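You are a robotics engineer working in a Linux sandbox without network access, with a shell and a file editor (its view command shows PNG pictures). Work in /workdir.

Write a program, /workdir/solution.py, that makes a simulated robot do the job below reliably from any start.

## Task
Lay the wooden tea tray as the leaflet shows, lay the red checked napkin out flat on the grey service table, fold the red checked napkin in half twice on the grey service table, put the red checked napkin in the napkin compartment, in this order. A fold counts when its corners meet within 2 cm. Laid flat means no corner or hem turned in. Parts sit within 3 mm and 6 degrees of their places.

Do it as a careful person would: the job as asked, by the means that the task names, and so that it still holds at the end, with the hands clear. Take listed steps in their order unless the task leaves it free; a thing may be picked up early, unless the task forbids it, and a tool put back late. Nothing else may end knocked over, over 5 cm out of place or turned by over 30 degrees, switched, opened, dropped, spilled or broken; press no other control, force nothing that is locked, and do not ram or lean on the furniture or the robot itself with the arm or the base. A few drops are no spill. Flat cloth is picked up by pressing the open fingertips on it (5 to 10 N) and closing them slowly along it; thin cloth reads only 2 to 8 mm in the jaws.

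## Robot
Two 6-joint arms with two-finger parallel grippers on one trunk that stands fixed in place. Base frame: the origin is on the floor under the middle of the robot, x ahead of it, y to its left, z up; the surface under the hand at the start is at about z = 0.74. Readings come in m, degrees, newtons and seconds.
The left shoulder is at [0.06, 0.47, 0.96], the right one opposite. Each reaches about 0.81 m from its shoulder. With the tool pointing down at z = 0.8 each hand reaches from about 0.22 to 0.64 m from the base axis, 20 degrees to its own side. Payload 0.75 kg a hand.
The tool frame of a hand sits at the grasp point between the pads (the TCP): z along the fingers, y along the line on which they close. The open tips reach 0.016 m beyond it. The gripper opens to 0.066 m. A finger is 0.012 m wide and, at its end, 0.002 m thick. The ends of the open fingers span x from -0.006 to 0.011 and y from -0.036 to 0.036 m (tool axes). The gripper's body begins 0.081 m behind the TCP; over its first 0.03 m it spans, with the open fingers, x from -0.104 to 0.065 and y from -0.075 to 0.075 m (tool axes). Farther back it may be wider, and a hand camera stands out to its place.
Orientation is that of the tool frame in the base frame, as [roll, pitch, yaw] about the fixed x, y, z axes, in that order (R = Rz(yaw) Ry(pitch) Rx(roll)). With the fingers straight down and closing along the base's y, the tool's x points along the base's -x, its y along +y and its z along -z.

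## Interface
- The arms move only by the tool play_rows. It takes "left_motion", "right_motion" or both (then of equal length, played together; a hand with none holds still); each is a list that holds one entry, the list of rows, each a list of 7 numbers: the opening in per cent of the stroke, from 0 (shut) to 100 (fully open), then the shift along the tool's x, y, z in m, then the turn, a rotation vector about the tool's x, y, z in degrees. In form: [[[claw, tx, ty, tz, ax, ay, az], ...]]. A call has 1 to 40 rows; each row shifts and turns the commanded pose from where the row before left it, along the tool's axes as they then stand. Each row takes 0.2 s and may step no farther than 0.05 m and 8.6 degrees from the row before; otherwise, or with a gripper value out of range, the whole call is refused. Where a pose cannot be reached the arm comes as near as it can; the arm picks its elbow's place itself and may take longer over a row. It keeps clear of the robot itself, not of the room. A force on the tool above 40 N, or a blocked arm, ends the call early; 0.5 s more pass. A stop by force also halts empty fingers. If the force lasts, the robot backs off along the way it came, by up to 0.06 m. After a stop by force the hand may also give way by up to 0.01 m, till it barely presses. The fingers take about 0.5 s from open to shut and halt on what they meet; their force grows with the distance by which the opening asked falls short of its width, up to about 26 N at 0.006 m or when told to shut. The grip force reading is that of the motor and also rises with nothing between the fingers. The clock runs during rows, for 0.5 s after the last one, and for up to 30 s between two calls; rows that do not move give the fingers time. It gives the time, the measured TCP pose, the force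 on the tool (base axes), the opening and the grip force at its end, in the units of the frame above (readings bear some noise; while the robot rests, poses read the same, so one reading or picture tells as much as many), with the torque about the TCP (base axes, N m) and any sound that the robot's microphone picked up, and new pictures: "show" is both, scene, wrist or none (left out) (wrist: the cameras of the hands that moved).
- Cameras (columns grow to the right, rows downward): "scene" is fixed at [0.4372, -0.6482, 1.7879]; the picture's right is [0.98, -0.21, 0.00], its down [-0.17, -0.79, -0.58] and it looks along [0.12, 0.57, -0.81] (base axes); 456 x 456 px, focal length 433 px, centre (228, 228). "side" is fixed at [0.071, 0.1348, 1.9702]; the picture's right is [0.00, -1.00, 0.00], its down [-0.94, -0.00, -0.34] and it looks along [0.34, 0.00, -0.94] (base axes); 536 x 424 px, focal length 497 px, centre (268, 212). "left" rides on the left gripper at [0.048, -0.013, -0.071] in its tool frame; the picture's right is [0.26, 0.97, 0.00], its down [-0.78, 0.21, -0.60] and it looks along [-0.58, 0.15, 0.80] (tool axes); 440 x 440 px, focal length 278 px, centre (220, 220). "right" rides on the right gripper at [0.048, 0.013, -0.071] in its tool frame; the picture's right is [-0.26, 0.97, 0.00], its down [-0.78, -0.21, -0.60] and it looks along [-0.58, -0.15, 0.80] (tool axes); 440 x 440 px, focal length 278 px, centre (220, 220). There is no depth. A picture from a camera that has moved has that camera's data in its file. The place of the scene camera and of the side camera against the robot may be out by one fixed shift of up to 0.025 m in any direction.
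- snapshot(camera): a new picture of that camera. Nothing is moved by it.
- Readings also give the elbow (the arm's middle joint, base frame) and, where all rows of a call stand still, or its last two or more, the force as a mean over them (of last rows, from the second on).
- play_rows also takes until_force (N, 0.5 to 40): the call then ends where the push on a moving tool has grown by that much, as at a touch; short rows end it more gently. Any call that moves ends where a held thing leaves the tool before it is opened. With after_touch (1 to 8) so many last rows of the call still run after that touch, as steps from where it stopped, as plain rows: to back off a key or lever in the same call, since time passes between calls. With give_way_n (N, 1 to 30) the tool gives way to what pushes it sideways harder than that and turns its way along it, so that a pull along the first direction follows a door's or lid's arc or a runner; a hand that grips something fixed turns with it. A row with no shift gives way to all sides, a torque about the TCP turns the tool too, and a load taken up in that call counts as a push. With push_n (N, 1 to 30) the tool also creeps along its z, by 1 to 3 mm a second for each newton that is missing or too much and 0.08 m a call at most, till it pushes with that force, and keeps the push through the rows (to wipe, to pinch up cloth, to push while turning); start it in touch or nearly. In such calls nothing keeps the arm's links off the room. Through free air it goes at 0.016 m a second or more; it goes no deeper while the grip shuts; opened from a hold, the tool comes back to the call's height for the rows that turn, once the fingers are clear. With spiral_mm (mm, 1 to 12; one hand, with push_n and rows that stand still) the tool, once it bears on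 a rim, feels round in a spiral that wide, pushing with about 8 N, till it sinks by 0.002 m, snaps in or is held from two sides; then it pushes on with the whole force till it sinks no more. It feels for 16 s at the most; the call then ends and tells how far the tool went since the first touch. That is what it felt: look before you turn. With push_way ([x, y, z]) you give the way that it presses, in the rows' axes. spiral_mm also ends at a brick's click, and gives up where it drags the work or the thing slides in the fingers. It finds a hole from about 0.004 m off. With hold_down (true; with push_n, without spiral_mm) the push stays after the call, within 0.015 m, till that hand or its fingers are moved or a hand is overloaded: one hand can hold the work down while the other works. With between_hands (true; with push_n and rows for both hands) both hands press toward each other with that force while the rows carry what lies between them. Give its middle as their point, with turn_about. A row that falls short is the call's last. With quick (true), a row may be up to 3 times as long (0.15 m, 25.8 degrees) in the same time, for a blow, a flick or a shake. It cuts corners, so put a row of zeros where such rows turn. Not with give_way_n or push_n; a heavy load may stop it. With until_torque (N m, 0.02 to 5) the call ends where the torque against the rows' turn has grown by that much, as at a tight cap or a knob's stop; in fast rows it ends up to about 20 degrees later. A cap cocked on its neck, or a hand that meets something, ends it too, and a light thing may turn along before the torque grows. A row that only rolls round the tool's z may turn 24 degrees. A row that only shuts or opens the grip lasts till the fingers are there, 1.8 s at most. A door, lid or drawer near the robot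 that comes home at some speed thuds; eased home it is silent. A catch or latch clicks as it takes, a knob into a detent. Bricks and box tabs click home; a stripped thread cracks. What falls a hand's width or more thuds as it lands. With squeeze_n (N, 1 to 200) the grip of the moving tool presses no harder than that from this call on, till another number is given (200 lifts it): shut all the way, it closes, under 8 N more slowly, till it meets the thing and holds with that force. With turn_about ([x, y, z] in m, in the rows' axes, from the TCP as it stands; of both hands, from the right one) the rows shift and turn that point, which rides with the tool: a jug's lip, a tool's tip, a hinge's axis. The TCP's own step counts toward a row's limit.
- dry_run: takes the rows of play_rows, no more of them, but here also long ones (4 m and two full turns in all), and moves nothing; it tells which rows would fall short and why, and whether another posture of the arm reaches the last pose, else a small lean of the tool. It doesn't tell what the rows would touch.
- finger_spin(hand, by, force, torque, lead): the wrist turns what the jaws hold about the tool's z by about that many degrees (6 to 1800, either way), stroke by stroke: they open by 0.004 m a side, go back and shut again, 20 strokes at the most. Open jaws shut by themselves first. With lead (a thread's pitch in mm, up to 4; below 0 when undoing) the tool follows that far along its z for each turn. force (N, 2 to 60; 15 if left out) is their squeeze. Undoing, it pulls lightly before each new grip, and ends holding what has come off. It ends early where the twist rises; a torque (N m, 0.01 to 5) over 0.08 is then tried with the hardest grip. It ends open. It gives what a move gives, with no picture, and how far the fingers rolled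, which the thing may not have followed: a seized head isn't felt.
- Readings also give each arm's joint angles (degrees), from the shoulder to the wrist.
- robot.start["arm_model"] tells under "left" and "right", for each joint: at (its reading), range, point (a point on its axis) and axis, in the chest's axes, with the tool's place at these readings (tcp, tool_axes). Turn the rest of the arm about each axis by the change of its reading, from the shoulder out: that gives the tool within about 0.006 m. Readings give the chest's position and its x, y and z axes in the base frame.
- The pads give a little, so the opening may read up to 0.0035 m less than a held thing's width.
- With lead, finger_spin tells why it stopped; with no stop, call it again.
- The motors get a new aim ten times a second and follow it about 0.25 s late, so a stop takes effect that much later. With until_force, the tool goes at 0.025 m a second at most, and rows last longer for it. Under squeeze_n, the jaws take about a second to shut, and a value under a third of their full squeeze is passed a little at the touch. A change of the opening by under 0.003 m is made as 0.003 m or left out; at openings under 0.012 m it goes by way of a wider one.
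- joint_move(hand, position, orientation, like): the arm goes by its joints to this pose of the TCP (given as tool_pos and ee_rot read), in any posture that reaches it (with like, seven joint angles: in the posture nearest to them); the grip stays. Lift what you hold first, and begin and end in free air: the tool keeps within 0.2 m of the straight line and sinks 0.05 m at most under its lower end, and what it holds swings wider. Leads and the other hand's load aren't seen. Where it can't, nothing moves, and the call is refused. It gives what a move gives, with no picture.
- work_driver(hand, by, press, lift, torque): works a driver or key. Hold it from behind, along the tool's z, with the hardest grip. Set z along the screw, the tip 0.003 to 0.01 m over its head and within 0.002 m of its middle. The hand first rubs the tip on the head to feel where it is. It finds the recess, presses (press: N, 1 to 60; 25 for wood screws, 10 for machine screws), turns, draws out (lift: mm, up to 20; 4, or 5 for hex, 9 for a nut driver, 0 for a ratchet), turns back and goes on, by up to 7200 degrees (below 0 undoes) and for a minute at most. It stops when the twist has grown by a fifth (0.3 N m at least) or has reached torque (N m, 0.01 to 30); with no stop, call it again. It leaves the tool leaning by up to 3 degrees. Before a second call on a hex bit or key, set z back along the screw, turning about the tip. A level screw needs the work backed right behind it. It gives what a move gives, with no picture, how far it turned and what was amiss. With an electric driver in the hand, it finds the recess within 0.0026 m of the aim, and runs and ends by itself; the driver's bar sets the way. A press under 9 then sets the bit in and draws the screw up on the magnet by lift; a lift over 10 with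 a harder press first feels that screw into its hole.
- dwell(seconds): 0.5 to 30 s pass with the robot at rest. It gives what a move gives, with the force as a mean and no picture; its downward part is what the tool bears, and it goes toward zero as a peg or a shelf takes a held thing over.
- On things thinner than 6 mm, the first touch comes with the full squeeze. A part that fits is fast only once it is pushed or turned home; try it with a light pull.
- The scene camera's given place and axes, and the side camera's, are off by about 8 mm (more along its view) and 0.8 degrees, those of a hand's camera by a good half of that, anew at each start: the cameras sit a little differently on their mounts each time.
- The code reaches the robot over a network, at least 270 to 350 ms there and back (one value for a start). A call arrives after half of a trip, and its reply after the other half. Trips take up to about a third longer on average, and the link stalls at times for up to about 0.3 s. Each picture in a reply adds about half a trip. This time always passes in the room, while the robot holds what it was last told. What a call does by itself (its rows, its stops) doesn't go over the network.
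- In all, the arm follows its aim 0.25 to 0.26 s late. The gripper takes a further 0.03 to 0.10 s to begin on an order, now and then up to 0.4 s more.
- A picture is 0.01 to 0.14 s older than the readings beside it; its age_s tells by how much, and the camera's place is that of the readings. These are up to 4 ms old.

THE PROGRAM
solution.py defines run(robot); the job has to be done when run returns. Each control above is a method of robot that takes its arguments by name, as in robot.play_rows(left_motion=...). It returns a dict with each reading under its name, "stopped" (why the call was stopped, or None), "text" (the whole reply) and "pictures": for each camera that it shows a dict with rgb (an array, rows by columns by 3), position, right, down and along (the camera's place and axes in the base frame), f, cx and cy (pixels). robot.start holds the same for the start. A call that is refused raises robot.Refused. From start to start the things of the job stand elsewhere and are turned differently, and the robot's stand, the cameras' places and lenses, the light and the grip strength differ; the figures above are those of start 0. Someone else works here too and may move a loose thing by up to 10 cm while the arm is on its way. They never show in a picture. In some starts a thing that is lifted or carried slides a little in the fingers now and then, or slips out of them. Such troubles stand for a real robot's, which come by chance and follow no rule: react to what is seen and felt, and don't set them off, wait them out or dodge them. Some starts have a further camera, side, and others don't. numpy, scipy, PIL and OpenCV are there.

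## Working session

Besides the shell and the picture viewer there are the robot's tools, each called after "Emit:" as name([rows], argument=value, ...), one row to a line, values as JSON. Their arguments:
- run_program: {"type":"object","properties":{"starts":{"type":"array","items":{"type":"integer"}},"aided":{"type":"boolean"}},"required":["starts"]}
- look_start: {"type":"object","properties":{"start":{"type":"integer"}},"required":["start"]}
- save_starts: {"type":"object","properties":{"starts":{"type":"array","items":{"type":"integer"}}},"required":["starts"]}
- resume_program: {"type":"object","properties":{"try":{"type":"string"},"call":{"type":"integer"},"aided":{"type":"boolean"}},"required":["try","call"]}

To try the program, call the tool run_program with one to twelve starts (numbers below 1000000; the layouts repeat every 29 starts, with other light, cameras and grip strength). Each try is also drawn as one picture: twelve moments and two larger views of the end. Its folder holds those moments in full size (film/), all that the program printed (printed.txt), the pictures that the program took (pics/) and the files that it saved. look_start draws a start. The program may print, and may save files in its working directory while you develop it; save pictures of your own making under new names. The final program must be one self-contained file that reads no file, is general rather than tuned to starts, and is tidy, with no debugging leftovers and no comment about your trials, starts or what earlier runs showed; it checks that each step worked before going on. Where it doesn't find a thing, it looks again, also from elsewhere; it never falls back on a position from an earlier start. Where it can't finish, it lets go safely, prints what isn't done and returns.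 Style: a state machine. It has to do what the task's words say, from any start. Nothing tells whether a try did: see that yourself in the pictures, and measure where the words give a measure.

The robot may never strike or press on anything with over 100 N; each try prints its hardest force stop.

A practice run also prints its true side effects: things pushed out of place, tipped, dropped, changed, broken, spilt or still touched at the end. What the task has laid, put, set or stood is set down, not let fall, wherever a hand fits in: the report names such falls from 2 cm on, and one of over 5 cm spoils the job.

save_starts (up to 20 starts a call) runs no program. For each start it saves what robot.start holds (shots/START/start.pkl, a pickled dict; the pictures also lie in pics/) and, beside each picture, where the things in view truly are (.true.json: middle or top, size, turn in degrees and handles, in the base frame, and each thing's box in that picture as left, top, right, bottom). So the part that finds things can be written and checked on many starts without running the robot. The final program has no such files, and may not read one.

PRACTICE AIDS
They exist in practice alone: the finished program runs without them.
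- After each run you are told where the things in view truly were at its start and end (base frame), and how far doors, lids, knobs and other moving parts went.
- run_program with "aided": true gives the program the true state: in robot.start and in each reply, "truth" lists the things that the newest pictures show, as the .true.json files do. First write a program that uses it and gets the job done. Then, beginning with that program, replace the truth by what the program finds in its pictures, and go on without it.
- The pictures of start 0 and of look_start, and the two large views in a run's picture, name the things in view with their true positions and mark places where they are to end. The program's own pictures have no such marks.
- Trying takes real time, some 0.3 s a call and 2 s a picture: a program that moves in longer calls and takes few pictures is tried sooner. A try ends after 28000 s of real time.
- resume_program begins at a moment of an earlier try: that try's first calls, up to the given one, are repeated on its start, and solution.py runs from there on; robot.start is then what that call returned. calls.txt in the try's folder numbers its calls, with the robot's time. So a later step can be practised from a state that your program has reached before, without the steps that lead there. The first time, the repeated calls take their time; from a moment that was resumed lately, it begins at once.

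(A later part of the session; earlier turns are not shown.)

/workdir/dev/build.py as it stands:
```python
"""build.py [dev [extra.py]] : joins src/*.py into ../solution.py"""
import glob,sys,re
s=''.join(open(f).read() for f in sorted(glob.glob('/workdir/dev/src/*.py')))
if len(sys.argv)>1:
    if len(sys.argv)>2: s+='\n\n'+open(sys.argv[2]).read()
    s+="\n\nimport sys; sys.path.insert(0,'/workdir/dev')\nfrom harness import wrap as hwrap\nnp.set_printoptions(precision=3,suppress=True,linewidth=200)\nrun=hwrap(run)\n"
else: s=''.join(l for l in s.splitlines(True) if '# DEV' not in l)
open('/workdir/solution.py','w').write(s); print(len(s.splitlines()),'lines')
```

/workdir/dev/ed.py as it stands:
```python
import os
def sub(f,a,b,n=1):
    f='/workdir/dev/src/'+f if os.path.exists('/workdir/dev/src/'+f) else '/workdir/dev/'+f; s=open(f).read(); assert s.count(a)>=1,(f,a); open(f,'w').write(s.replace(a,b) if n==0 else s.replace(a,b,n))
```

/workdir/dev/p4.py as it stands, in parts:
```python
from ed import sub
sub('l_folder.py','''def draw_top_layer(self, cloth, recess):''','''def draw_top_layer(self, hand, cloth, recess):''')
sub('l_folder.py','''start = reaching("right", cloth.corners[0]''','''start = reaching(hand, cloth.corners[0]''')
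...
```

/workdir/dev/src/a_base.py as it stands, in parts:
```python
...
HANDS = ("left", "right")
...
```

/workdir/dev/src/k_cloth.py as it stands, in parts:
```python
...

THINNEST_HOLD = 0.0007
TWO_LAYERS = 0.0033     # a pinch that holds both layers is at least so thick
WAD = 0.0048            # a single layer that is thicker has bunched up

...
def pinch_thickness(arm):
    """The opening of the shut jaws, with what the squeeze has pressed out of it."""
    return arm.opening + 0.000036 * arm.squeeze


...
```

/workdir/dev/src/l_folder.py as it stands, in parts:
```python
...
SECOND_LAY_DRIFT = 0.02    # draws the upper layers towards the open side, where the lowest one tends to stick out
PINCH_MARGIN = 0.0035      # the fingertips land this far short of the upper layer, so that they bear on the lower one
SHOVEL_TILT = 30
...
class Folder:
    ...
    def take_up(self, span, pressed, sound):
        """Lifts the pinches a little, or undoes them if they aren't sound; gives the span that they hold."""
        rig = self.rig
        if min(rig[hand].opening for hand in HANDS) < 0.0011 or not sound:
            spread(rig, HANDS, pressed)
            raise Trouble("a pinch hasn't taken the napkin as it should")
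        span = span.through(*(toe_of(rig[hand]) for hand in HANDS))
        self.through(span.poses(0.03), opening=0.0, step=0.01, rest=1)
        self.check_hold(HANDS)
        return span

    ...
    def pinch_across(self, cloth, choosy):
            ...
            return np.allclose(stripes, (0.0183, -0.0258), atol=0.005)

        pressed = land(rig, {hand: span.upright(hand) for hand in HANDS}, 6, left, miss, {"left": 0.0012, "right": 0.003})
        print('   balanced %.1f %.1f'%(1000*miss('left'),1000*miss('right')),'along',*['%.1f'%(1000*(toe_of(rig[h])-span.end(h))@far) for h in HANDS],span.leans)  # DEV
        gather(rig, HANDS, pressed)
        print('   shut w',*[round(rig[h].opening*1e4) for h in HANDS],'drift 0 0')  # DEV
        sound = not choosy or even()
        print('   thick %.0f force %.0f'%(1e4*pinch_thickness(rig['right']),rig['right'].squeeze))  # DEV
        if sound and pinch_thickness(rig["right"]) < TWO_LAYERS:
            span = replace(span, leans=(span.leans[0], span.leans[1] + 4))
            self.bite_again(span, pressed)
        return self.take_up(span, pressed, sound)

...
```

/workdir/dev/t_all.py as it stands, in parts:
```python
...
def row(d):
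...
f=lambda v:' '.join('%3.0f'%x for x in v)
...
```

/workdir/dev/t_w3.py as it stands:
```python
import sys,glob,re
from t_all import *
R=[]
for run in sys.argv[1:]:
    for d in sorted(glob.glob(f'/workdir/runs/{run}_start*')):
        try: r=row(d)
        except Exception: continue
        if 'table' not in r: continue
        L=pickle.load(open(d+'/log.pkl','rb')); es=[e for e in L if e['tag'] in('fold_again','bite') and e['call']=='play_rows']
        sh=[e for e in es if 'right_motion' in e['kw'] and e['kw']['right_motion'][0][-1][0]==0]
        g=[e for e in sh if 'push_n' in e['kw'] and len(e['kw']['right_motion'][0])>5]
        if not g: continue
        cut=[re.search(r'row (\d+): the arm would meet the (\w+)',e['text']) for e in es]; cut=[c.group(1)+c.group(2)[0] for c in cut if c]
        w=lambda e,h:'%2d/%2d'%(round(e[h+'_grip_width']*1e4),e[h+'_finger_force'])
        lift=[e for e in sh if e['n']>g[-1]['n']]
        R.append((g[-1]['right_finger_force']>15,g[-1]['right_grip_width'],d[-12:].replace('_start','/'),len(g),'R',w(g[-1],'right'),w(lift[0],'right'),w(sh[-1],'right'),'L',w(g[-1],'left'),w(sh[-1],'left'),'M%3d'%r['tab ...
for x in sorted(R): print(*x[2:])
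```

```bash
cd /workdir/dev; cat t_all.py; cat dv.py; ls ../runs | sed 's/_start.*//' | sort | uniq -c | tail -15; ls x4*.py; tail -n 8 x4[0-8].py
```

```text
"""per start: F1 offsets, then a/b offsets (0,3,2,1) on table, after wheel, in tray"""
import sys,glob,pickle,numpy as np,re
from t_stage import *
def row(d):
    S=stages(d); out=open(d+'/out.txt').read(); r={}
    if 'check_first_fold' in S:
        L=pickle.load(open(d+'/log.pkl','rb'))
        N=[t for e in L if e['tag']=='check_first_fold' for t in e.get('truth',[]) if t['name']=='red checked napkin']
        N=[n for n in N if np.linalg.norm(np.subtract(n['own_corners'][0],n['own_corners'][3]))<.1]
        if N:
            C=1000*np.array(N[0]['own_corners'])[:,:2]; r['f1']=np.r_[C[0]-C[3],C[1]-C[2]]
    m=re.findall(r'end right reach \S+ strip (\S+)',out); r['strip']=float(m[-1]) if len(m)>1 else np.nan
    for k,t in (('table','check_second_fold'),('wheel','check_turn'),('s0','stow0'),('s1','stow1'),('s2','stow2'),('s3','stow3'),('s4','stow4'),('tray','check_napkin')):
        if t in S: r[k]=offs(S[t]); r[k+'m']=mx(S[t])
    return r
f=lambda v:' '.join('%3.0f'%x for x in v)
if __name__=='__main__':
    o=[0,3,2,1]
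    for run in sys.argv[1:]:
        for d in sorted(glob.glob(f'/workdir/runs/{run}_start*')):
            r=row(d); s=d[-12:].replace('_start','/')
            if 'f1' in r: s+=' F1 '+f(r['f1'])+' st %2.0f'%r['strip']
            for k in ('table','tray'):
                if k in r: s+=' | a '+f(r[k][o,0])+' b '+f(r[k][o,1])+' M%3.0f'%r[k+'m']
            s+=' | 0-1: '+f([r[k][0,0]-r[k][1,0] for k in ('table','wheel','s0','s1','s2','s3','s4','tray') if k in r])
            print(s)
import os,re,glob,pickle,sys
MOCK=os.getcwd()=='/tmp/mock'
def start_no():
    m=re.search(r'start(\d+)',os.getcwd()); return int(m.group(1)) if m else int(sys.argv[1])
def mm(v): return ','.join(str(int(round(x*1000))) for x in v)
class DEV:
    redone=0; want_redo=0; u=0
    napkin_only=False; verbose=True
    @staticmethod
    def begin(job):
        if not DEV.napkin_only: return 'find_tray'
        r=job.rig.robot; tray=stored_calibration(job.rig); S=Survey(job.rig); S.marks=[tray]; job.waiter=Waiter(S); job.folder=Folder(job.rig,job.waiter.room)
        for part,n in zip(PARTS,('small steel teapot','tea infuser','teapot lid','clay cup')):
            if n in r.truth: job.waiter.room.parts[part]=Pose(at_height(r.truth[n]['centre'],TABLE_Z))
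        job.waiter.laid=[POT,INFUSER,FILLED_POT,LID,CUP]
        job.rig.follow({h:[HOME[h]] for h in HANDS},opening=FULL_OPENING,step=.045)
        return 'check_flat'
    @staticmethod
    def enter(job,state):
        r=job.rig.robot; r.tag=state
        if state=='check_second_fold': DEV.u=90
        if state=='take_napkin': DEV.u=180
        if DEV.verbose: print('STATE',state,'t %.0f'%r.last['time'],'n',r.n)
        return state
    @staticmethod
    def seen(f,cloth,n):
        r=f.rig.robot; N=r.truth.get('red checked napkin')
        s='  saw%d c %s yaw %.0f size %s sides %s area %.3f hid %.2f'%(n,mm(cloth.centre[:2]),cloth.yaw,mm(cloth.size),mm(cloth.sides),cloth.area/NAPKIN_SIDE**2,cloth.hidden.mean())
        if N: s+=' | '+DEV.truth(r)
        print(s)
    @staticmethod
    def truth(r):
        N=r.truth['red checked napkin']; C=np.array(N['own_corners']); d=np.linalg.norm(C[:,None]-C,axis=2); P=C@spin(-DEV.u).T
        s='T c %s top %d open %s '%(mm(N['centre'][:2]),round(N['top_z']*1000-740),N['lies_open'])
        if d[0,3]<.2: s+='%s | %s'%(mm((P[0]-P[3])[:2]),mm((P[1]-P[2])[:2]))
        else: s+='sides '+mm([d[k,k-1] for k in range(4)])
        if d[0,1]<.2: s+=' | %s MAX %d'%(mm((P[2]-P[3])[:2]),round(d.max()*1000))
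        return s
    @staticmethod
    def say(f,tag):
        r=f.rig.robot; r.tag=tag; r.snapshot(camera='scene')
        if r.truth: print('  ',tag,DEV.truth(r))
    @staticmethod
    def shut(f,span):
        if span.length<.2: t=f.rig.robot.tag; f.rig.robot.tag='shut2'; f.rig.robot.snapshot(camera='left'); f.rig.robot.tag=t
    @staticmethod
    def lifted(f,span):
        if span.length<.2: t=f.rig.robot.tag; f.rig.robot.tag='lift2'; f.rig.robot.snapshot(camera='right'); f.rig.robot.tag=t
    deeper=(); trace=False
    @staticmethod
    def provoke(span,far,first):
        return span.through(span.end('left'),span.end('right')+.009*far) if first and start_no() in DEV.deeper else span
    @staticmethod
    def redo(span):
        if span.length<.2 and DEV.redone<DEV.want_redo: DEV.redone+=1; return True
def stored_calibration(rig):
    for f in sorted(glob.glob(f'/workdir/runs/*_start{start_no()}/log.pkl'))[::-1]:
        try: n=[e['notes'] for e in pickle.load(open(f,'rb')) if isinstance(e,dict) and 'cal' in e.get('notes',{})][-1]
        except Exception: continue
        n2=[e['notes'] for e in pickle.load(open(f,'rb')) if isinstance(e,dict) and 'cal2' in e.get('notes',{})]
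        for h in HANDS: a=rig[h]; a.offsets,a.shift,p,R=n['cal'][h]; a.mount=Pose(p,R)
        if n2: n={'cal':n2[-1]['cal2'],'tray':n2[-1]['tray2']}
        for h in HANDS: a=rig[h]; a.offsets,a.shift,p,R=n['cal'][h]; a.mount=Pose(p,R)
        rig.robot.note(cal=n['cal'],tray=n['tray'],cal2=n['cal'],tray2=n['tray']); return Pose(*n['tray'])
    raise Trouble('no calibration')
def _pic(f,tag,cam):
    if not DEV.napkin_only: return
    r=f.rig.robot; t=r.tag; r.tag=tag; r.snapshot(camera=cam); r.tag=t
DEV.pic=staticmethod(_pic)
     12 036
     12 037
     12 038
     12 039
     10 040
     12 041
     12 042
     12 043
     12 044
     12 045
     12 046
     12 047
     12 048
     12 049
     12 050
x42.py
x43.py
x44.py
x45.py
x46.py
x47.py
x48.py
x49.py
==> x42.py <==
    self.through({hand: pose.raised(0.012) for hand, pose in stations[0].items()}, stations[0], step=0.025, rest=1); say1(self,'st0')
    self.through(*stations[1:3], step=0.02); say1(self,'st2')
    self.through(*stations[3:], step=0.02, rest=1); say1(self,'laid')
    print('   rolls',[round(np.degrees(np.arcsin(-stations[-1][h].R[0,2]))) for h in HANDS])
    self.release(stations[-1], AHEAD)
    self.near = at_height(end.centre - 0.075 * AHEAD, TABLE_Z)
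Folder.fold_once=fold_once
Job.fold_again=lambda self:'done'

==> x43.py <==
exec(open('/workdir/dev/dv.py').read())
DEV.napkin_only=True; DEV.verbose=False; DEV.trace=True
STARTS=[203,207,210,212,217,218,221,224,230,213,204,206]
k=STARTS.index(start_no())
if k%2: FIRST_LAY_ROLL={"left":45,"right":0}; FIRST_INSET=.008
CARRY=(.048,.08)[k//2%2]
print('V',FIRST_LAY_ROLL,FIRST_INSET,CARRY)

==> x44.py <==
        at=lambda d,u: reaching('right',P+d*A+u*UP,ax)
        rig.travel('right',at(0,.04),opening=.045); rig.settle({'right':at(0,.025)},within=.0015,tries=2)
        rig.go('right',at(0,0),step=.008,rest=1); z0=rig['right'].pose(TIP)[2]-floor
        rig.go('right',at(.010,0),step=.004,rest=1); z1=rig['right'].pose(TIP)[2]-floor; d1=(rig['right'].pose(TIP)-P)@A
        rig.go('right',at(.010,.02),at(.01,.1),step=.015)
        print('  z',mm([z0,z1,d1])); DEV.say(f,name)
    return 'done'
Job.finish=finish

==> x45.py <==
exec(open('/workdir/dev/dv.py').read())
DEV.napkin_only=True; DEV.verbose=False; DEV.trace=False
STARTS=[203,207,210,212,217,218,221,224,230,213,204,206]
K=STARTS.index(start_no())
SECOND_LAY_DRIFT=[.02,.03][K%2]; print('V',SECOND_LAY_DRIFT)

==> x46.py <==
        miss=lambda h:(toe_of(rig[h])-span.end(h))@left
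        pressed=land(rig,{'right':span.upright('right')},push,left,miss,{'right':.003}); m=miss('right'); al=(toe_of(rig['right'])-span.end('right'))@far
        rig.look('right'); gather(rig,['right'],pressed); w0=rig['right'].opening; p0=rig['right'].pose
        rig.go('right',p0.raised(.03),opening=0.0,step=.01,rest=2,show=True); w1=rig['right'].opening
        rig.go('right',p0.raised(.008),p0.raised(-.002),step=.01,rest=1); rig.grip(['right'],0.0,3,**dict(pressed,push_n=5)); spread(rig,['right'],dict(pressed,push_n=5))
        res.append('V%d st%.0f m%.1f al%.1f w%.0f>%.0f'%((K+t)%4,strip*1000,m*1000,al*1000,w0*1e4,w1*1e4)); print('RES',t,res[-1])
    return 'done'
Job.fold_again=fold_again

==> x47.py <==
exec(open('/workdir/dev/dv.py').read())
DEV.napkin_only=True; DEV.verbose=False; DEV.trace=False
_un=Job.uneven
Job.uneven=lambda self,where,allowed:_un(self,where,allowed-.003)

==> x48.py <==
exec(open('/workdir/dev/dv.py').read())
DEV.napkin_only=True; DEV.verbose=False; DEV.trace=False
PINCH_MARGIN=.0055
REOPEN=.016 if start_no() in (203,210,217,221,230,206) else .028
print('reopen',REOPEN)
```

```bash
cd /workdir/dev; cat t_stage.py; cat > t_m.py <<'E'
from t_all import *
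R=[]
for run in sys.argv[1:]:
    for d in sorted(glob.glob(f'/workdir/runs/{run}_start*')):
        try: r=row(d)
        except Exception as e: continue
        if 'tablem' in r and 'traym' in r:
            R.append((r['tablem'],r.get('wheelm',np.nan),r['traym'])); print(d[-12:],f(R[-1]),'| a',f(r['table'][[0,3,2,1],0]),'b',f(r['table'][[0,3,2,1],1]),'| a',f(r['wheel'][[0,3,2,1],0]),'b',f(r['wheel'][[0,3,2,1],1]))
R=np.array(R); print(len(R),'table<20',(R[:,0]<20).mean(),'wheel<20',(R[:,1]<20).mean(),'either',(R[:,:2].min(1)<20).mean(),'tray',(R[:,2]<20).mean())
E
python3 t_m.py 041 045 047 048
```

```text
"""corner offsets by stage, in the napkin's frame: a = toward the open side, b = away from the spine; relative to the corners' mean"""
import sys,glob,pickle,numpy as np
from common import *
def stages(d):
    L=pickle.load(open(d+'/log.pkl','rb')); S={}
    for e in L:
        N=[t for t in e.get('truth',[]) if t['name']=='red checked napkin']
        if N: S[e['tag']]=N[0]
    return S
def offs(N):
    C=np.array(N['own_corners'])[:,:2]; m=C.mean(0); dg=m-N['centre'][:2]; a=np.arctan2(dg[1],dg[0])-np.pi/4
    R=np.array([[np.cos(a),-np.sin(a)],[np.sin(a),np.cos(a)]]); return 1000*(C-m)@R
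def mx(N): C=np.array(N['own_corners']); return 1000*np.linalg.norm(C[:,None]-C,axis=2).max()
if __name__=='__main__':
    A=[];names=[]
    for run in sys.argv[1:]:
        for d in sorted(glob.glob(f'/workdir/runs/{run}_start*')):
            S=stages(d); out=open(d+'/out.txt').read()
            if 'check_napkin' not in S or 'lower layer' in out: continue
            mid=S.get('check_turn') or S.get('take_napkin')
            st=[S['check_second_fold'],mid,S['check_napkin']]
            if mx(st[0])>28: continue
            A.append([offs(N) for N in st]); names.append(d[-12:])
    A=np.array(A); np.set_printoptions(precision=1,suppress=True)
    print(len(A),'order 0 3 2 1')
    o=[0,3,2,1]
    for nm,X in (('table',A[:,0]),('wheel',A[:,1]),('tray',A[:,2]),('d wheel',A[:,1]-A[:,0]),('d stow',A[:,2]-A[:,1])):
        print('%8s'%nm,'a',X.mean(0)[o,0],'sd',X.std(0)[o,0],' b',X.mean(0)[o,1],'sd',X.std(0)[o,1],' 0-1 a %.1f sd %.1f'%((X[:,0,0]-X[:,1,0]).mean(),(X[:,0,0]-X[:,1,0]).std()))
041_start203   8   8  14 | a  -2   4   0  -3 b  -4  -1   2   3 | a   1   3  -2  -3 b  -4  -0   2   3
041_start207   9   9   9 | a   1  -3   4  -2 b  -5   0   4   1 | a   1  -3   3  -1 b  -4   1   4  -1
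041_start212  15  17  13 | a   4   2   1  -6 b  -8  -1   4   4 | a   5   2  -1  -7 b  -8  -1   5   4
041_start215  13  12  15 | a   3  -8   4   1 b  -3   1  -0   2 | a   3  -8   4   1 b  -4   1   0   2
041_start217  13  11  22 | a   7  -2  -1  -3 b  -6   1   3   1 | a   6  -3  -1  -1 b  -5   2   4  -2
041_start218  15  15  25 | a   5  -0   1  -6 b  -8   0   5   2 | a   7  -3   0  -5 b  -8   1   6   1
041_start221  12  13  18 | a   5  -1   1  -5 b  -5   1   4  -0 | a   6  -1   1  -5 b  -6   1   4   0
041_start224  14  15  16 | a   6  -1  -2  -3 b  -6  -1   4   2 | a   6  -1  -1  -4 b  -7  -0   4   4
041_start228  14  13  21 | a   5   2  -1  -7 b  -6   2   4   0 | a   5   2  -1  -6 b  -5   2   5  -2
041_start230  16  16  18 | a   4   3   3 -11 b  -3  -1   0   3 | a   5   1   3 -10 b  -3   0   0   2
041_start231  43  41  40 | a -27   6  16   5 b  -4   2   3  -0 | a -26   5  15   6 b  -5   2   2   1
045_start203  10  10  13 | a   2   0  -1  -2 b  -7   0   4   3 | a   3  -1  -1  -1 b  -6   2   4  -0
045_start204  10   8  12 | a  -1   3   1  -4 b  -5  -2   3   4 | a  -1   3   1  -2 b  -4  -2   3   3
045_start206  42  42  36 | a -17  -1  16   2 b -20   4   5  11 | a -17  -1  16   2 b -21   4   6  12
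045_start207  12  10  10 | a   1  -2   6  -6 b  -5   0   2   2 | a  -0  -3   6  -2 b  -4   1   4  -1
045_start210   9  11  10 | a  -2  -2   6  -2 b  -3  -1   3   1 | a  -1  -2   5  -2 b  -2   1   5  -4
045_start212   9  10  17 | a   0   1   2  -4 b  -6   0   3   2 | a   1   2   1  -5 b  -6   0   3   2
045_start213   9  11   8 | a  -1  -3   6  -1 b  -2  -0  -1   3 | a  -1  -6   5   1 b  -2  -0  -0   3
045_start217  10  20  16 | a   4  -2   1  -2 b  -6   0   4   2 | a   6   1   4 -11 b  -7  -0   3   4
045_start218  15  14  19 | a   3  -2   2  -3 b  -9   2   6   2 | a   3  -2   2  -2 b  -9   1   5   2
045_start221  10   9   8 | a   2  -2   2  -3 b  -6  -2   4   4 | a   2  -5   2   0 b  -4  -0   5  -0
045_start224  13  13  16 | a   2  -2  -1   0 b  -8   2   5   1 | a   3  -1  -0  -1 b  -9   3   5   2
045_start230  14  13  20 | a   5  -1  -0  -3 b  -7  -2   6   2 | a   4  -2   0  -2 b  -7  -1   6   2
047_start203   9   9  10 | a   3   0   1  -4 b  -5   1   3   1 | a   4  -1   1  -4 b  -5   2   3   0
047_start204  12  13  11 | a  -2   5   1  -4 b  -8   1   4   3 | a  -1   2   0  -2 b  -8   2   5   1
047_start206  30  29  24 | a -14  15   3  -5 b  -0  -9   5   4 | a  -9  16   0  -7 b  -4  -9   4   9
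047_start207  34  26  10 | a  -4   6  14 -17 b  -0  -3  -5   9 | a  -5   4  12 -11 b  -0  -2  -5   7
047_start210  11  12  12 | a   2  -6   4   0 b  -6   2   4  -1 | a   2  -7   4   1 b  -5   2   5  -2
047_start212  12  11   7 | a  -1  -2   4  -0 b  -7   1   3   3 | a  -0  -1   5  -3 b  -6   0   3   2
047_start213  10   7   9 | a  -3   4   3  -4 b  -4  -1   3   2 | a  -1   2   2  -3 b  -3   0   3   0
047_start218  14  15   7 | a  -3   1   3  -1 b  -8  -1   5   3 | a  -3  -4   3   3 b  -8   1   6   0
047_start221  47 114 119 | a  29   4 -17 -15 b   0  -3   3   0 | a  73  -3 -31 -39 b -10 -10  10  10
047_start224  10  12   6 | a   2   3   0  -5 b  -5   1   3   1 | a   5   1  -2  -4 b  -6   1   3   2
047_start230  12  11  16 | a   3  -2  -1  -1 b  -7  -2   5   5 | a   4  -1  -1  -2 b  -6  -2   4   3
048_start203  16  16  14 | a   7   2  -4  -5 b  -7   1   4   2 | a   7   2  -4  -5 b  -6   1   5   0
048_start206   7   9  10 | a   1   2   1  -4 b  -2  -0   4  -1 | a   2   2   0  -4 b  -4  -0   5   0
048_start210  10   9   8 | a  -4   1   3  -0 b  -4  -2   4   3 | a  -4   1   2   1 b  -2  -0   5  -2
048_start213  30  33  27 | a  -3 -10  19  -7 b  -8  -3  -0  11 | a  -1  -9  20 -10 b  -8  -3  -1  12
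048_start217  15  15  14 | a   4  -3  -2   0 b  -8   2   5   1 | a   5  -3  -3   0 b  -8   3   5   0
048_start218  20  21  11 | a   7   2   1  -9 b  -8   1   5   3 | a   8   3  -1 -11 b  -8   1   6   2
048_start221   9   9 256 | a  -2   2   3  -3 b  -4  -1   4   2 | a  -2   0   2  -0 b  -4  -1   4   0
048_start224  12  13  15 | a   3  -2   0  -2 b  -7   1   5   1 | a   4  -2   0  -3 b  -8   1   4   2
048_start230  17  16  10 | a  -4  -6   6   4 b  -8  -1   6   3 | a  -3  -6   5   4 b  -6   0   7  -0
43 table<20 0.8604651162790697 wheel<20 0.813953488372093 either 0.8604651162790697 tray 0.7674418604651163
```

```bash
cd /workdir/runs; cut -c1-200 048_start221/out.txt | tail -22; cd ../dev; python3 t_w3.py 041 045 047 048 | cut -c1-100
```

```text
  ! gap 10
   held w 17 44
  saw2 c 402,77 yaw 1 size 163,165 sides 138,163,161,160 area 0.238 hid 0.00 | T c 400,74 top 26 open 0.27 4,3 | 5,2 | 0,-5 MAX 9
  tray 1.00 [[0.4, 0.1, -0.5], [0.3, 0.1, -0.6]]
  saw2 c 342,83 yaw 45 size 162,164 sides 139,164,160,158 area 0.242 hid 0.01 | T c 344,78 top 26 open 0.27 0,4 | 3,5 | 3,-4 MAX 9
  saw3 c 368,73 yaw 2 size 164,164 sides 138,165,164,157 area 0.240 hid 0.00 | T c 365,70 top 25 open 0.26 2,3 | 2,4 | -1,-5 MAX 9
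   shovel True gap 21 fw 6 [-0.   -0.07 -1.  ] [-0.   -1.    0.07]
   in [ 0.  11.7  2.4]
   spine w 24
  saw3 c 420,-252 yaw 29 size 227,423 sides 107,369,110,398 area 0.450 hid 0.00 | T c 378,-231 top 64 open 0.28 sides 248,254,7,8
  in box 52,4 tray 1,1
  beyond 117,110 folded False
check_napkin: the napkin doesn't lie folded in its compartment
  saw3 c 362,-216 yaw -4 size 202,375 sides 138,340,155,317 area 0.406 hid 0.13 | T c 378,-231 top 64 open 0.28 sides 248,254,7,8
  in box -7,40 tray 1,1
  beyond 13,110 folded False
check_napkin: the napkin doesn't lie folded in its compartment
  saw2 c 390,-203 yaw -3 size 147,279 sides 108,251,130,238 area 0.294 hid 0.00 | T c 378,-231 top 64 open 0.28 sides 248,254,7,8
  in box 22,53 tray 1,1
  beyond -4,80 folded False
check_napkin: the napkin doesn't lie folded in its compartment
Not done: put the napkin in its compartment
048/212 2 R 22/ 3 14/33 14/32 L 18/32 18/33 M185 a  70 -90 -52  72 st13
048/213 2 R 24/ 5 21/ 4 21/ 5 L 21/ 6 21/ 6 M 29 a  -3 -10  19  -7 st13
048/230 2 R 24/ 6 24/ 6 24/ 6 L 24/ 3 21/ 2 M 16 a  -4  -6   6   4 st12
048/207 2 R 25/ 4 22/ 3 22/ 3 L 15/30 15/30 M160 a  60 -83 -42  66 st12
041/209 1 R 31/ 3 14/32 14/31 L 17/32 17/32 M170 a  72 -95 -40  63 st 5
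047/207 2 R 31/ 7 31/ 7 25/ 5 L 62/11 15/31 M 34 a  -4   6  14 -17 st19
048/218 1 R 34/ 8 31/ 7 26/ 6 L 23/ 6 21/ 5 M 19 a   7   2   1  -9 st14
047/217 1 R 36/ 5 18/27 16/27 L 34/ 4 16/27 M220 a  84 -92 -68  77 st 3
045/204 1 R 38/11 35/11 35/11 L 18/31 18/32 M  9 a  -1   3   1  -4 st12
047/224 1 R 39/11 37/10 35/ 9 L 30/ 5 16/32 M  9 a   2   3   0  -5 st13
048/224 1 R 39/ 5 39/ 5 39/ 4 L 37/ 4 16/32 M 12 a   3  -2   0  -2 st12
041/207 1 R 40/ 6 40/ 5 40/ 6 L 28/ 4 15/30 M  9 a   1  -3   4  -2 st13
045/217 1 R 40/ 8 36/ 7 40/ 9 L 16/28 16/28 M 10 a   4  -2   1  -2 st13
041/221 1 R 41/ 7 37/ 7 37/ 6 L 20/ 4 20/ 3 M 11 a   5  -1   1  -5 st10
041/224 1 R 41/ 7 37/ 6 37/ 6 L 23/ 4 21/ 3 M 13 a   6  -1  -2  -3 st10
045/203 1 R 43/ 6 40/ 5 36/ 5 L 18/32 14/32 M 10 a   2   0  -1  -2 st12
045/207 1 R 43/ 6 37/ 5 19/30 L 34/ 4 15/31 M 12 a   1  -2   6  -6 st13 4r
045/212 1 R 43/ 8 40/ 7 38/ 7 L 24/ 6 21/ 5 M  9 a   0   1   2  -4 st12
048/206 2 R 43/ 5 40/ 4 37/ 4 L 18/31 15/30 M  7 a   1   2   1  -4 st16
047/212 1 R 45/11 42/11 40/10 L 26/ 5 21/ 3 M 11 a  -1  -2   4  -0 st13
047/204 1 R 46/11 42/10 38/ 9 L 35/ 7 18/32 M 12 a  -2   5   1  -4 st13
047/210 1 R 46/ 9 41/ 7 38/ 7 L 30/ 7 22/ 4 M 11 a   2  -6   4   0 st15 1r
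041/217 1 R 48/ 8 42/ 5 40/ 5 L 22/ 4 20/ 3 M 12 a   7  -2  -1  -3 st12
048/217 1 R 48/ 6 40/ 4 18/28 L 36/ 3 16/28 M 15 a   4  -3  -2   0 st12
048/221 2 R 48/ 6 48/ 6 44/ 5 L 17/24 17/24 M  9 a  -2   2   3  -3 st12
041/203 1 R 50/ 8 43/ 5 43/ 5 L 18/33 18/33 M  8 a  -2   4   0  -3 st13
047/213 1 R 51/ 8 45/ 7 42/ 6 L 18/33 18/32 M  9 a  -3   4   3  -4 st13 4r
048/203 2 R 54/ 5 47/ 4 22/32 L 18/33 18/33 M 15 a   7   2  -4  -5 st15
048/210 2 R 59/ 3 59/ 4 24/32 L 16/32 16/32 M 10 a  -4   1   3  -0 st15 2r
041/228 1 R 105/ 0 38/ 6 35/ 6 L 119/ 0 18/10 M 13 a   5   2  -1  -7 st14
045/224 1 R 126/ 0 46/ 4 21/33 L 110/ 1 16/32 M 13 a   2  -2  -1   0 st12
045/230 1 R 136/ 0 46/ 4 18/28 L 119/ 0 18/29 M 13 a   5  -1  -0  -3 st12
041/230 1 R 18/28 18/29 18/28 L 24/ 4 21/ 3 M 16 a   4   3   3 -11 st14 3r
045/206 1 R 18/30 18/30 18/31 L 40/30 37/31 M 41 a -17  -1  16   2 st14
048/204 2 R 18/32 18/31 18/32 L 21/ 6 21/ 5 M166 a  53 -60 -62  68 st12
041/231 1 R 20/33 20/32 20/32 L 16/33 16/33 M 43 a -27   6  16   5 st16 4r
047/206 1 R 20/31 20/30 20/30 L 65/11 18/31 M 30 a -14  15   3  -5 st14 4r
047/203 1 R 22/33 22/33 22/33 L 18/32 14/33 M  9 a   3   0   1  -4 st14
041/212 1 R 24/32 22/32 22/32 L 18/33 18/32 M 15 a   4   2   1  -6 st15
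045/210 1 R 24/33 24/32 22/33 L 19/ 6 19/ 6 M  9 a  -2  -2   6  -2 st14 1r
045/213 1 R 24/33 24/32 21/33 L 21/ 4 21/ 5 M  9 a  -1  -3   6  -1 st13 4r
041/215 1 R 26/21 24/21 24/21 L 36/ 6 22/ 4 M 13 a   3  -8   4   1 st13 4r
041/218 1 R 26/24 26/24 26/24 L 23/ 5 21/ 4 M 15 a   5  -0   1  -6 st14
045/221 1 R 27/24 27/25 24/24 L 37/ 4 17/24 M 10 a   2  -2   2  -3 st12
047/221 1 R 27/25 24/25 24/25 L 24/ 4 20/ 4 M 46 a  29   4 -17 -15 st10 8o 1o 1o 7o
047/230 1 R 28/28 28/28 24/28 L 21/ 5 21/ 5 M 11 a   3  -2  -1  -1 st12
045/218 1 R 31/24 29/24 26/23 L 23/ 3 21/ 3 M 15 a   3  -2   2  -3 st14
047/218 1 R 31/24 29/24 26/24 L 18/23 18/23 M 13 a  -3   1   3  -1 st14
```

```bash
cd /workdir/runs; for d in 047_start207 047_start213 047_start206 045_start213 045_start207 041_start215 041_start230 045_start217; do echo "== $d"; grep -A40 "held w" $d/out.txt | grep -E "saw|pull|recess|shovel" | sed -E 's/saw[0-9] c [-0-9,]+ (yaw [-0-9]+).*open [0-9.]+/\1/' | cut -c1-110; done; grep -n "even_on_table" -B3 -A12 ../dev/old/src_047/y_job.py | head -90
```

```text
== 047_start207
  yaw -4 10,-3 | 31,-14 | -8,2 MAX 34
  yaw 2 1,10 | 9,27 | -2,-8 MAX 29
  recess 26,2
   pull 15,1 rise -0 [ 0.  0. -1.]
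  yaw 0 2,10 | 11,26 | -2,-8 MAX 28
  recess 25,2
   pull 15,1 rise -0 [ 0.  0. -1.]
  yaw -3 2,9 | 11,25 | -2,-8 MAX 27
  recess 25,0
   pull 15,0 rise -0 [ 0.  0. -1.]
  yaw -4 2,9 | 13,23 | -3,-8 MAX 26
  recess 25,0
   shovel True gap 21 fw -4 [-0.   -0.07 -1.  ] [-0.   -1.    0.07]
  yaw 0 -2,0 | 22,-7 | -3,5 MAX 23
  recess 23,-1
   pull 15,-1 rise 21 [ 0.  0. -1.]
  yaw 0 -2,0 | 16,-4 | -9,5 MAX 16
  recess 19,1
   pull 15,1 rise 21 [ 0.  0. -1.]
  yaw -1 -3,0 | 7,-4 | -10,5 MAX 11
  recess 9,1
   pull 6,0 rise 21 [ 0.  0. -1.]
  yaw -2 -2,-1 | 5,-3 | -9,5 MAX 10
  recess 8,1
== 047_start213
  yaw 1 7,4 | 7,2 | 2,-4 MAX 10
  yaw 10 -4,1 | -5,3 | 3,1 MAX 7
  recess 7,7
   pull 5,5 rise -0 [ 0.  0. -1.]
  yaw 9 -4,2 | -5,4 | 3,1 MAX 7
  recess 7,6
   pull 5,4 rise -0 [ 0.  0. -1.]
  yaw 9 -4,2 | -3,4 | 2,1 MAX 6
  recess 7,6
   pull 5,4 rise -0 [ 0.  0. -1.]
  yaw 10 -4,2 | -4,4 | 3,1 MAX 7
  recess 7,6
   shovel True gap 22 fw 7 [-0.   -0.07 -1.  ] [-0.   -1.    0.07]
  yaw 3 -9,0 | 3,-1 | 4,2 MAX 16
  recess 15,3
   pull 12,2 rise 21 [ 0.  0. -1.]
  yaw 4 -8,0 | -1,0 | 1,2 MAX 9
  recess 9,2
   pull 6,1 rise 21 [ 0.  0. -1.]
  yaw 3 -8,-1 | 0,0 | -1,2 MAX 8
  recess 8,2
   pull 5,1 rise 21 [ 0.  0. -1.]
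  yaw 3 -8,-1 | -2,0 | 0,2 MAX 9
  recess 7,2
== 047_start206
  yaw 3 30,-5 | 8,2 | 14,-12 MAX 30
  yaw -25 14,23 | 7,9 | 19,11 MAX 33
  yaw 2 3,26 | 5,11 | 12,17 MAX 33
  recess 22,-5
   pull 15,-4 rise -0 [ 0.  0. -1.]
  yaw 1 4,26 | 5,10 | 13,16 MAX 32
  recess 22,-5
   pull 15,-3 rise -0 [ 0.  0. -1.]
  yaw -3 6,25 | 5,8 | 14,16 MAX 31
  recess 22,-7
   pull 14,-5 rise -0 [ 0.  0. -1.]
  yaw -6 6,25 | 5,7 | 14,15 MAX 29
  recess 21,-8
   shovel True gap 21 fw -10 [-0.   -0.07 -1.  ] [-0.   -1.    0.07]
  yaw -4 20,-10 | 4,-2 | 12,-16 MAX 24
  recess 4,-1
== 045_start213
  yaw -4 -2,2 | 7,-4 | -9,1 MAX 9
  yaw -4 -2,-5 | 3,4 | 0,-11 MAX 11
   shovel False gap 21 fw -2 [-0.   -0.07 -1.  ] [-0.   -1.    0.07]
  yaw -2 -6,-1 | 3,-1 | -2,4 MAX 8
== 045_start207
  yaw -4 -3,5 | 12,0 | -8,-2 MAX 12
  yaw 7 -5,-4 | -6,7 | 4,-8 MAX 10
   shovel True gap 22 fw 7 [-0.   -0.07 -1.  ] [-0.   -1.    0.07]
  yaw -1 -3,3 | 10,2 | -6,0 MAX 10
== 041_start215
  yaw 2 -12,3 | 4,-2 | -13,0 MAX 13
  yaw 18 0,-12 | 0,5 | 4,-12 MAX 13
  yaw 0 11,-4 | -3,2 | 12,0 MAX 12
   shovel True gap 21 fw 5 [-0.   -0.07 -1.  ] [-0.   -1.    0.07]
  yaw 0 -4,-14 | 1,1 | 4,-11 MAX 15
== 041_start230
  yaw 0 -1,2 | 14,-3 | 0,-1 MAX 16
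  yaw 0 -3,-4 | 2,13 | 0,-2 MAX 16
   shovel True gap 21 fw -8 [-0.   -0.07 -1.  ] [-0.   -1.    0.07]
  yaw -1 -4,2 | 10,7 | 3,-1 MAX 18
== 045_start217
  yaw -2 -6,6 | 3,2 | -3,-4 MAX 10
  yaw -6 -7,-5 | 2,15 | 3,-4 MAX 20
   shovel True gap 21 fw -7 [-0.   -0.07 -1.  ] [-0.   -1.    0.07]
  yaw 4 -9,-1 | 7,0 | 0,-1 MAX 16
183-        self.turn_due = -self.cloth.yaw
184-        if abs(self.turn_due) > 12 and self.corrections["turn"] < 4:
185-            return "turn_napkin"
186:        return "even_on_table" if self.uneven("table", 0.012) else "take_napkin"
187-
188-    def uneven(self, where, allowed):
189-        """Whether the top layer's corner lies too far back from the others, and may be drawn out once more."""
190-        self.recess = self.cloth.recess()
191-        print('  recess',mm(self.recess[:2]))  # DEV
192-        self.corrections[where] += 1
193-        return norm(self.recess) > allowed and self.corrections[where] <= 3
194-
195:    def even_on_table(self):
196-        self.folder.draw_top_layer("left", self.cloth, self.recess)
197-        return "check_turn"
198-
199-    def take_napkin(self):
200-        self.folder.take_spine(self.cloth)
201-        return "stow_napkin"
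202-
203-    def stow_napkin(self):
204-        self.folder.draw_in()
205-        return "check_napkin"
206-
207-    def check_napkin(self):
--
237-AFTER_TROUBLE = {"find_parts": "check_part", "hand_over": "find_parts", "place_part": "find_parts",
238-                 "nudge_pot": "check_part", "lay_flat": "check_flat", "fold_once": "check_first_fold",
239-                 "fold_again": "check_first_fold", "turn_napkin": "check_turn", "take_napkin": "check_turn",
240:                 "even_on_table": "check_turn", "stow_napkin": "check_napkin", "even_in_tray": "check_napkin"}
241-STEPS = ("lay the tea tray", "lay the napkin out flat", "fold the napkin twice", "put the napkin in its compartment")
242-
243-
244-def run(robot):
245-    job, state, troubles = Job(robot), "find_tray", Counter()
246-    state=DEV.begin(job)  # DEV
247-    while state != "done":
248-        state=DEV.enter(job,state)  # DEV
249-        try:
250-            state = getattr(job, state)()
251-        except (Trouble, robot.Refused) as trouble:
252-            print(f"{state}: {trouble}")
```

```bash
cd /workdir/dev; python3 - <<'E'
from ed import sub
sub('l_folder.py','''        if sound and pinch_thickness(rig["right"]) < TWO_LAYERS:''','''        if sound and rig["right"].opening > EMPTY_PINCH and pinch_thickness(rig["right"]) < TWO_LAYERS:''')
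sub('l_folder.py','''for hand in HANDS) < 0.0011 or not sound''','''for hand in HANDS) < EMPTY_PINCH or not sound''')
sub('k_cloth.py','''THINNEST_HOLD = 0.0007
''','''THINNEST_HOLD = 0.0007
EMPTY_PINCH = 0.0011
''')
sub('l_folder.py','PINCH_MARGIN = 0.0035 ','PINCH_MARGIN = 0.003  ')
E
cat f1.py; python3 build.py dev f1.py
```

```text
exec(open('/workdir/dev/dv.py').read())
DEV.napkin_only=False; DEV.verbose=True
2086 lines
```

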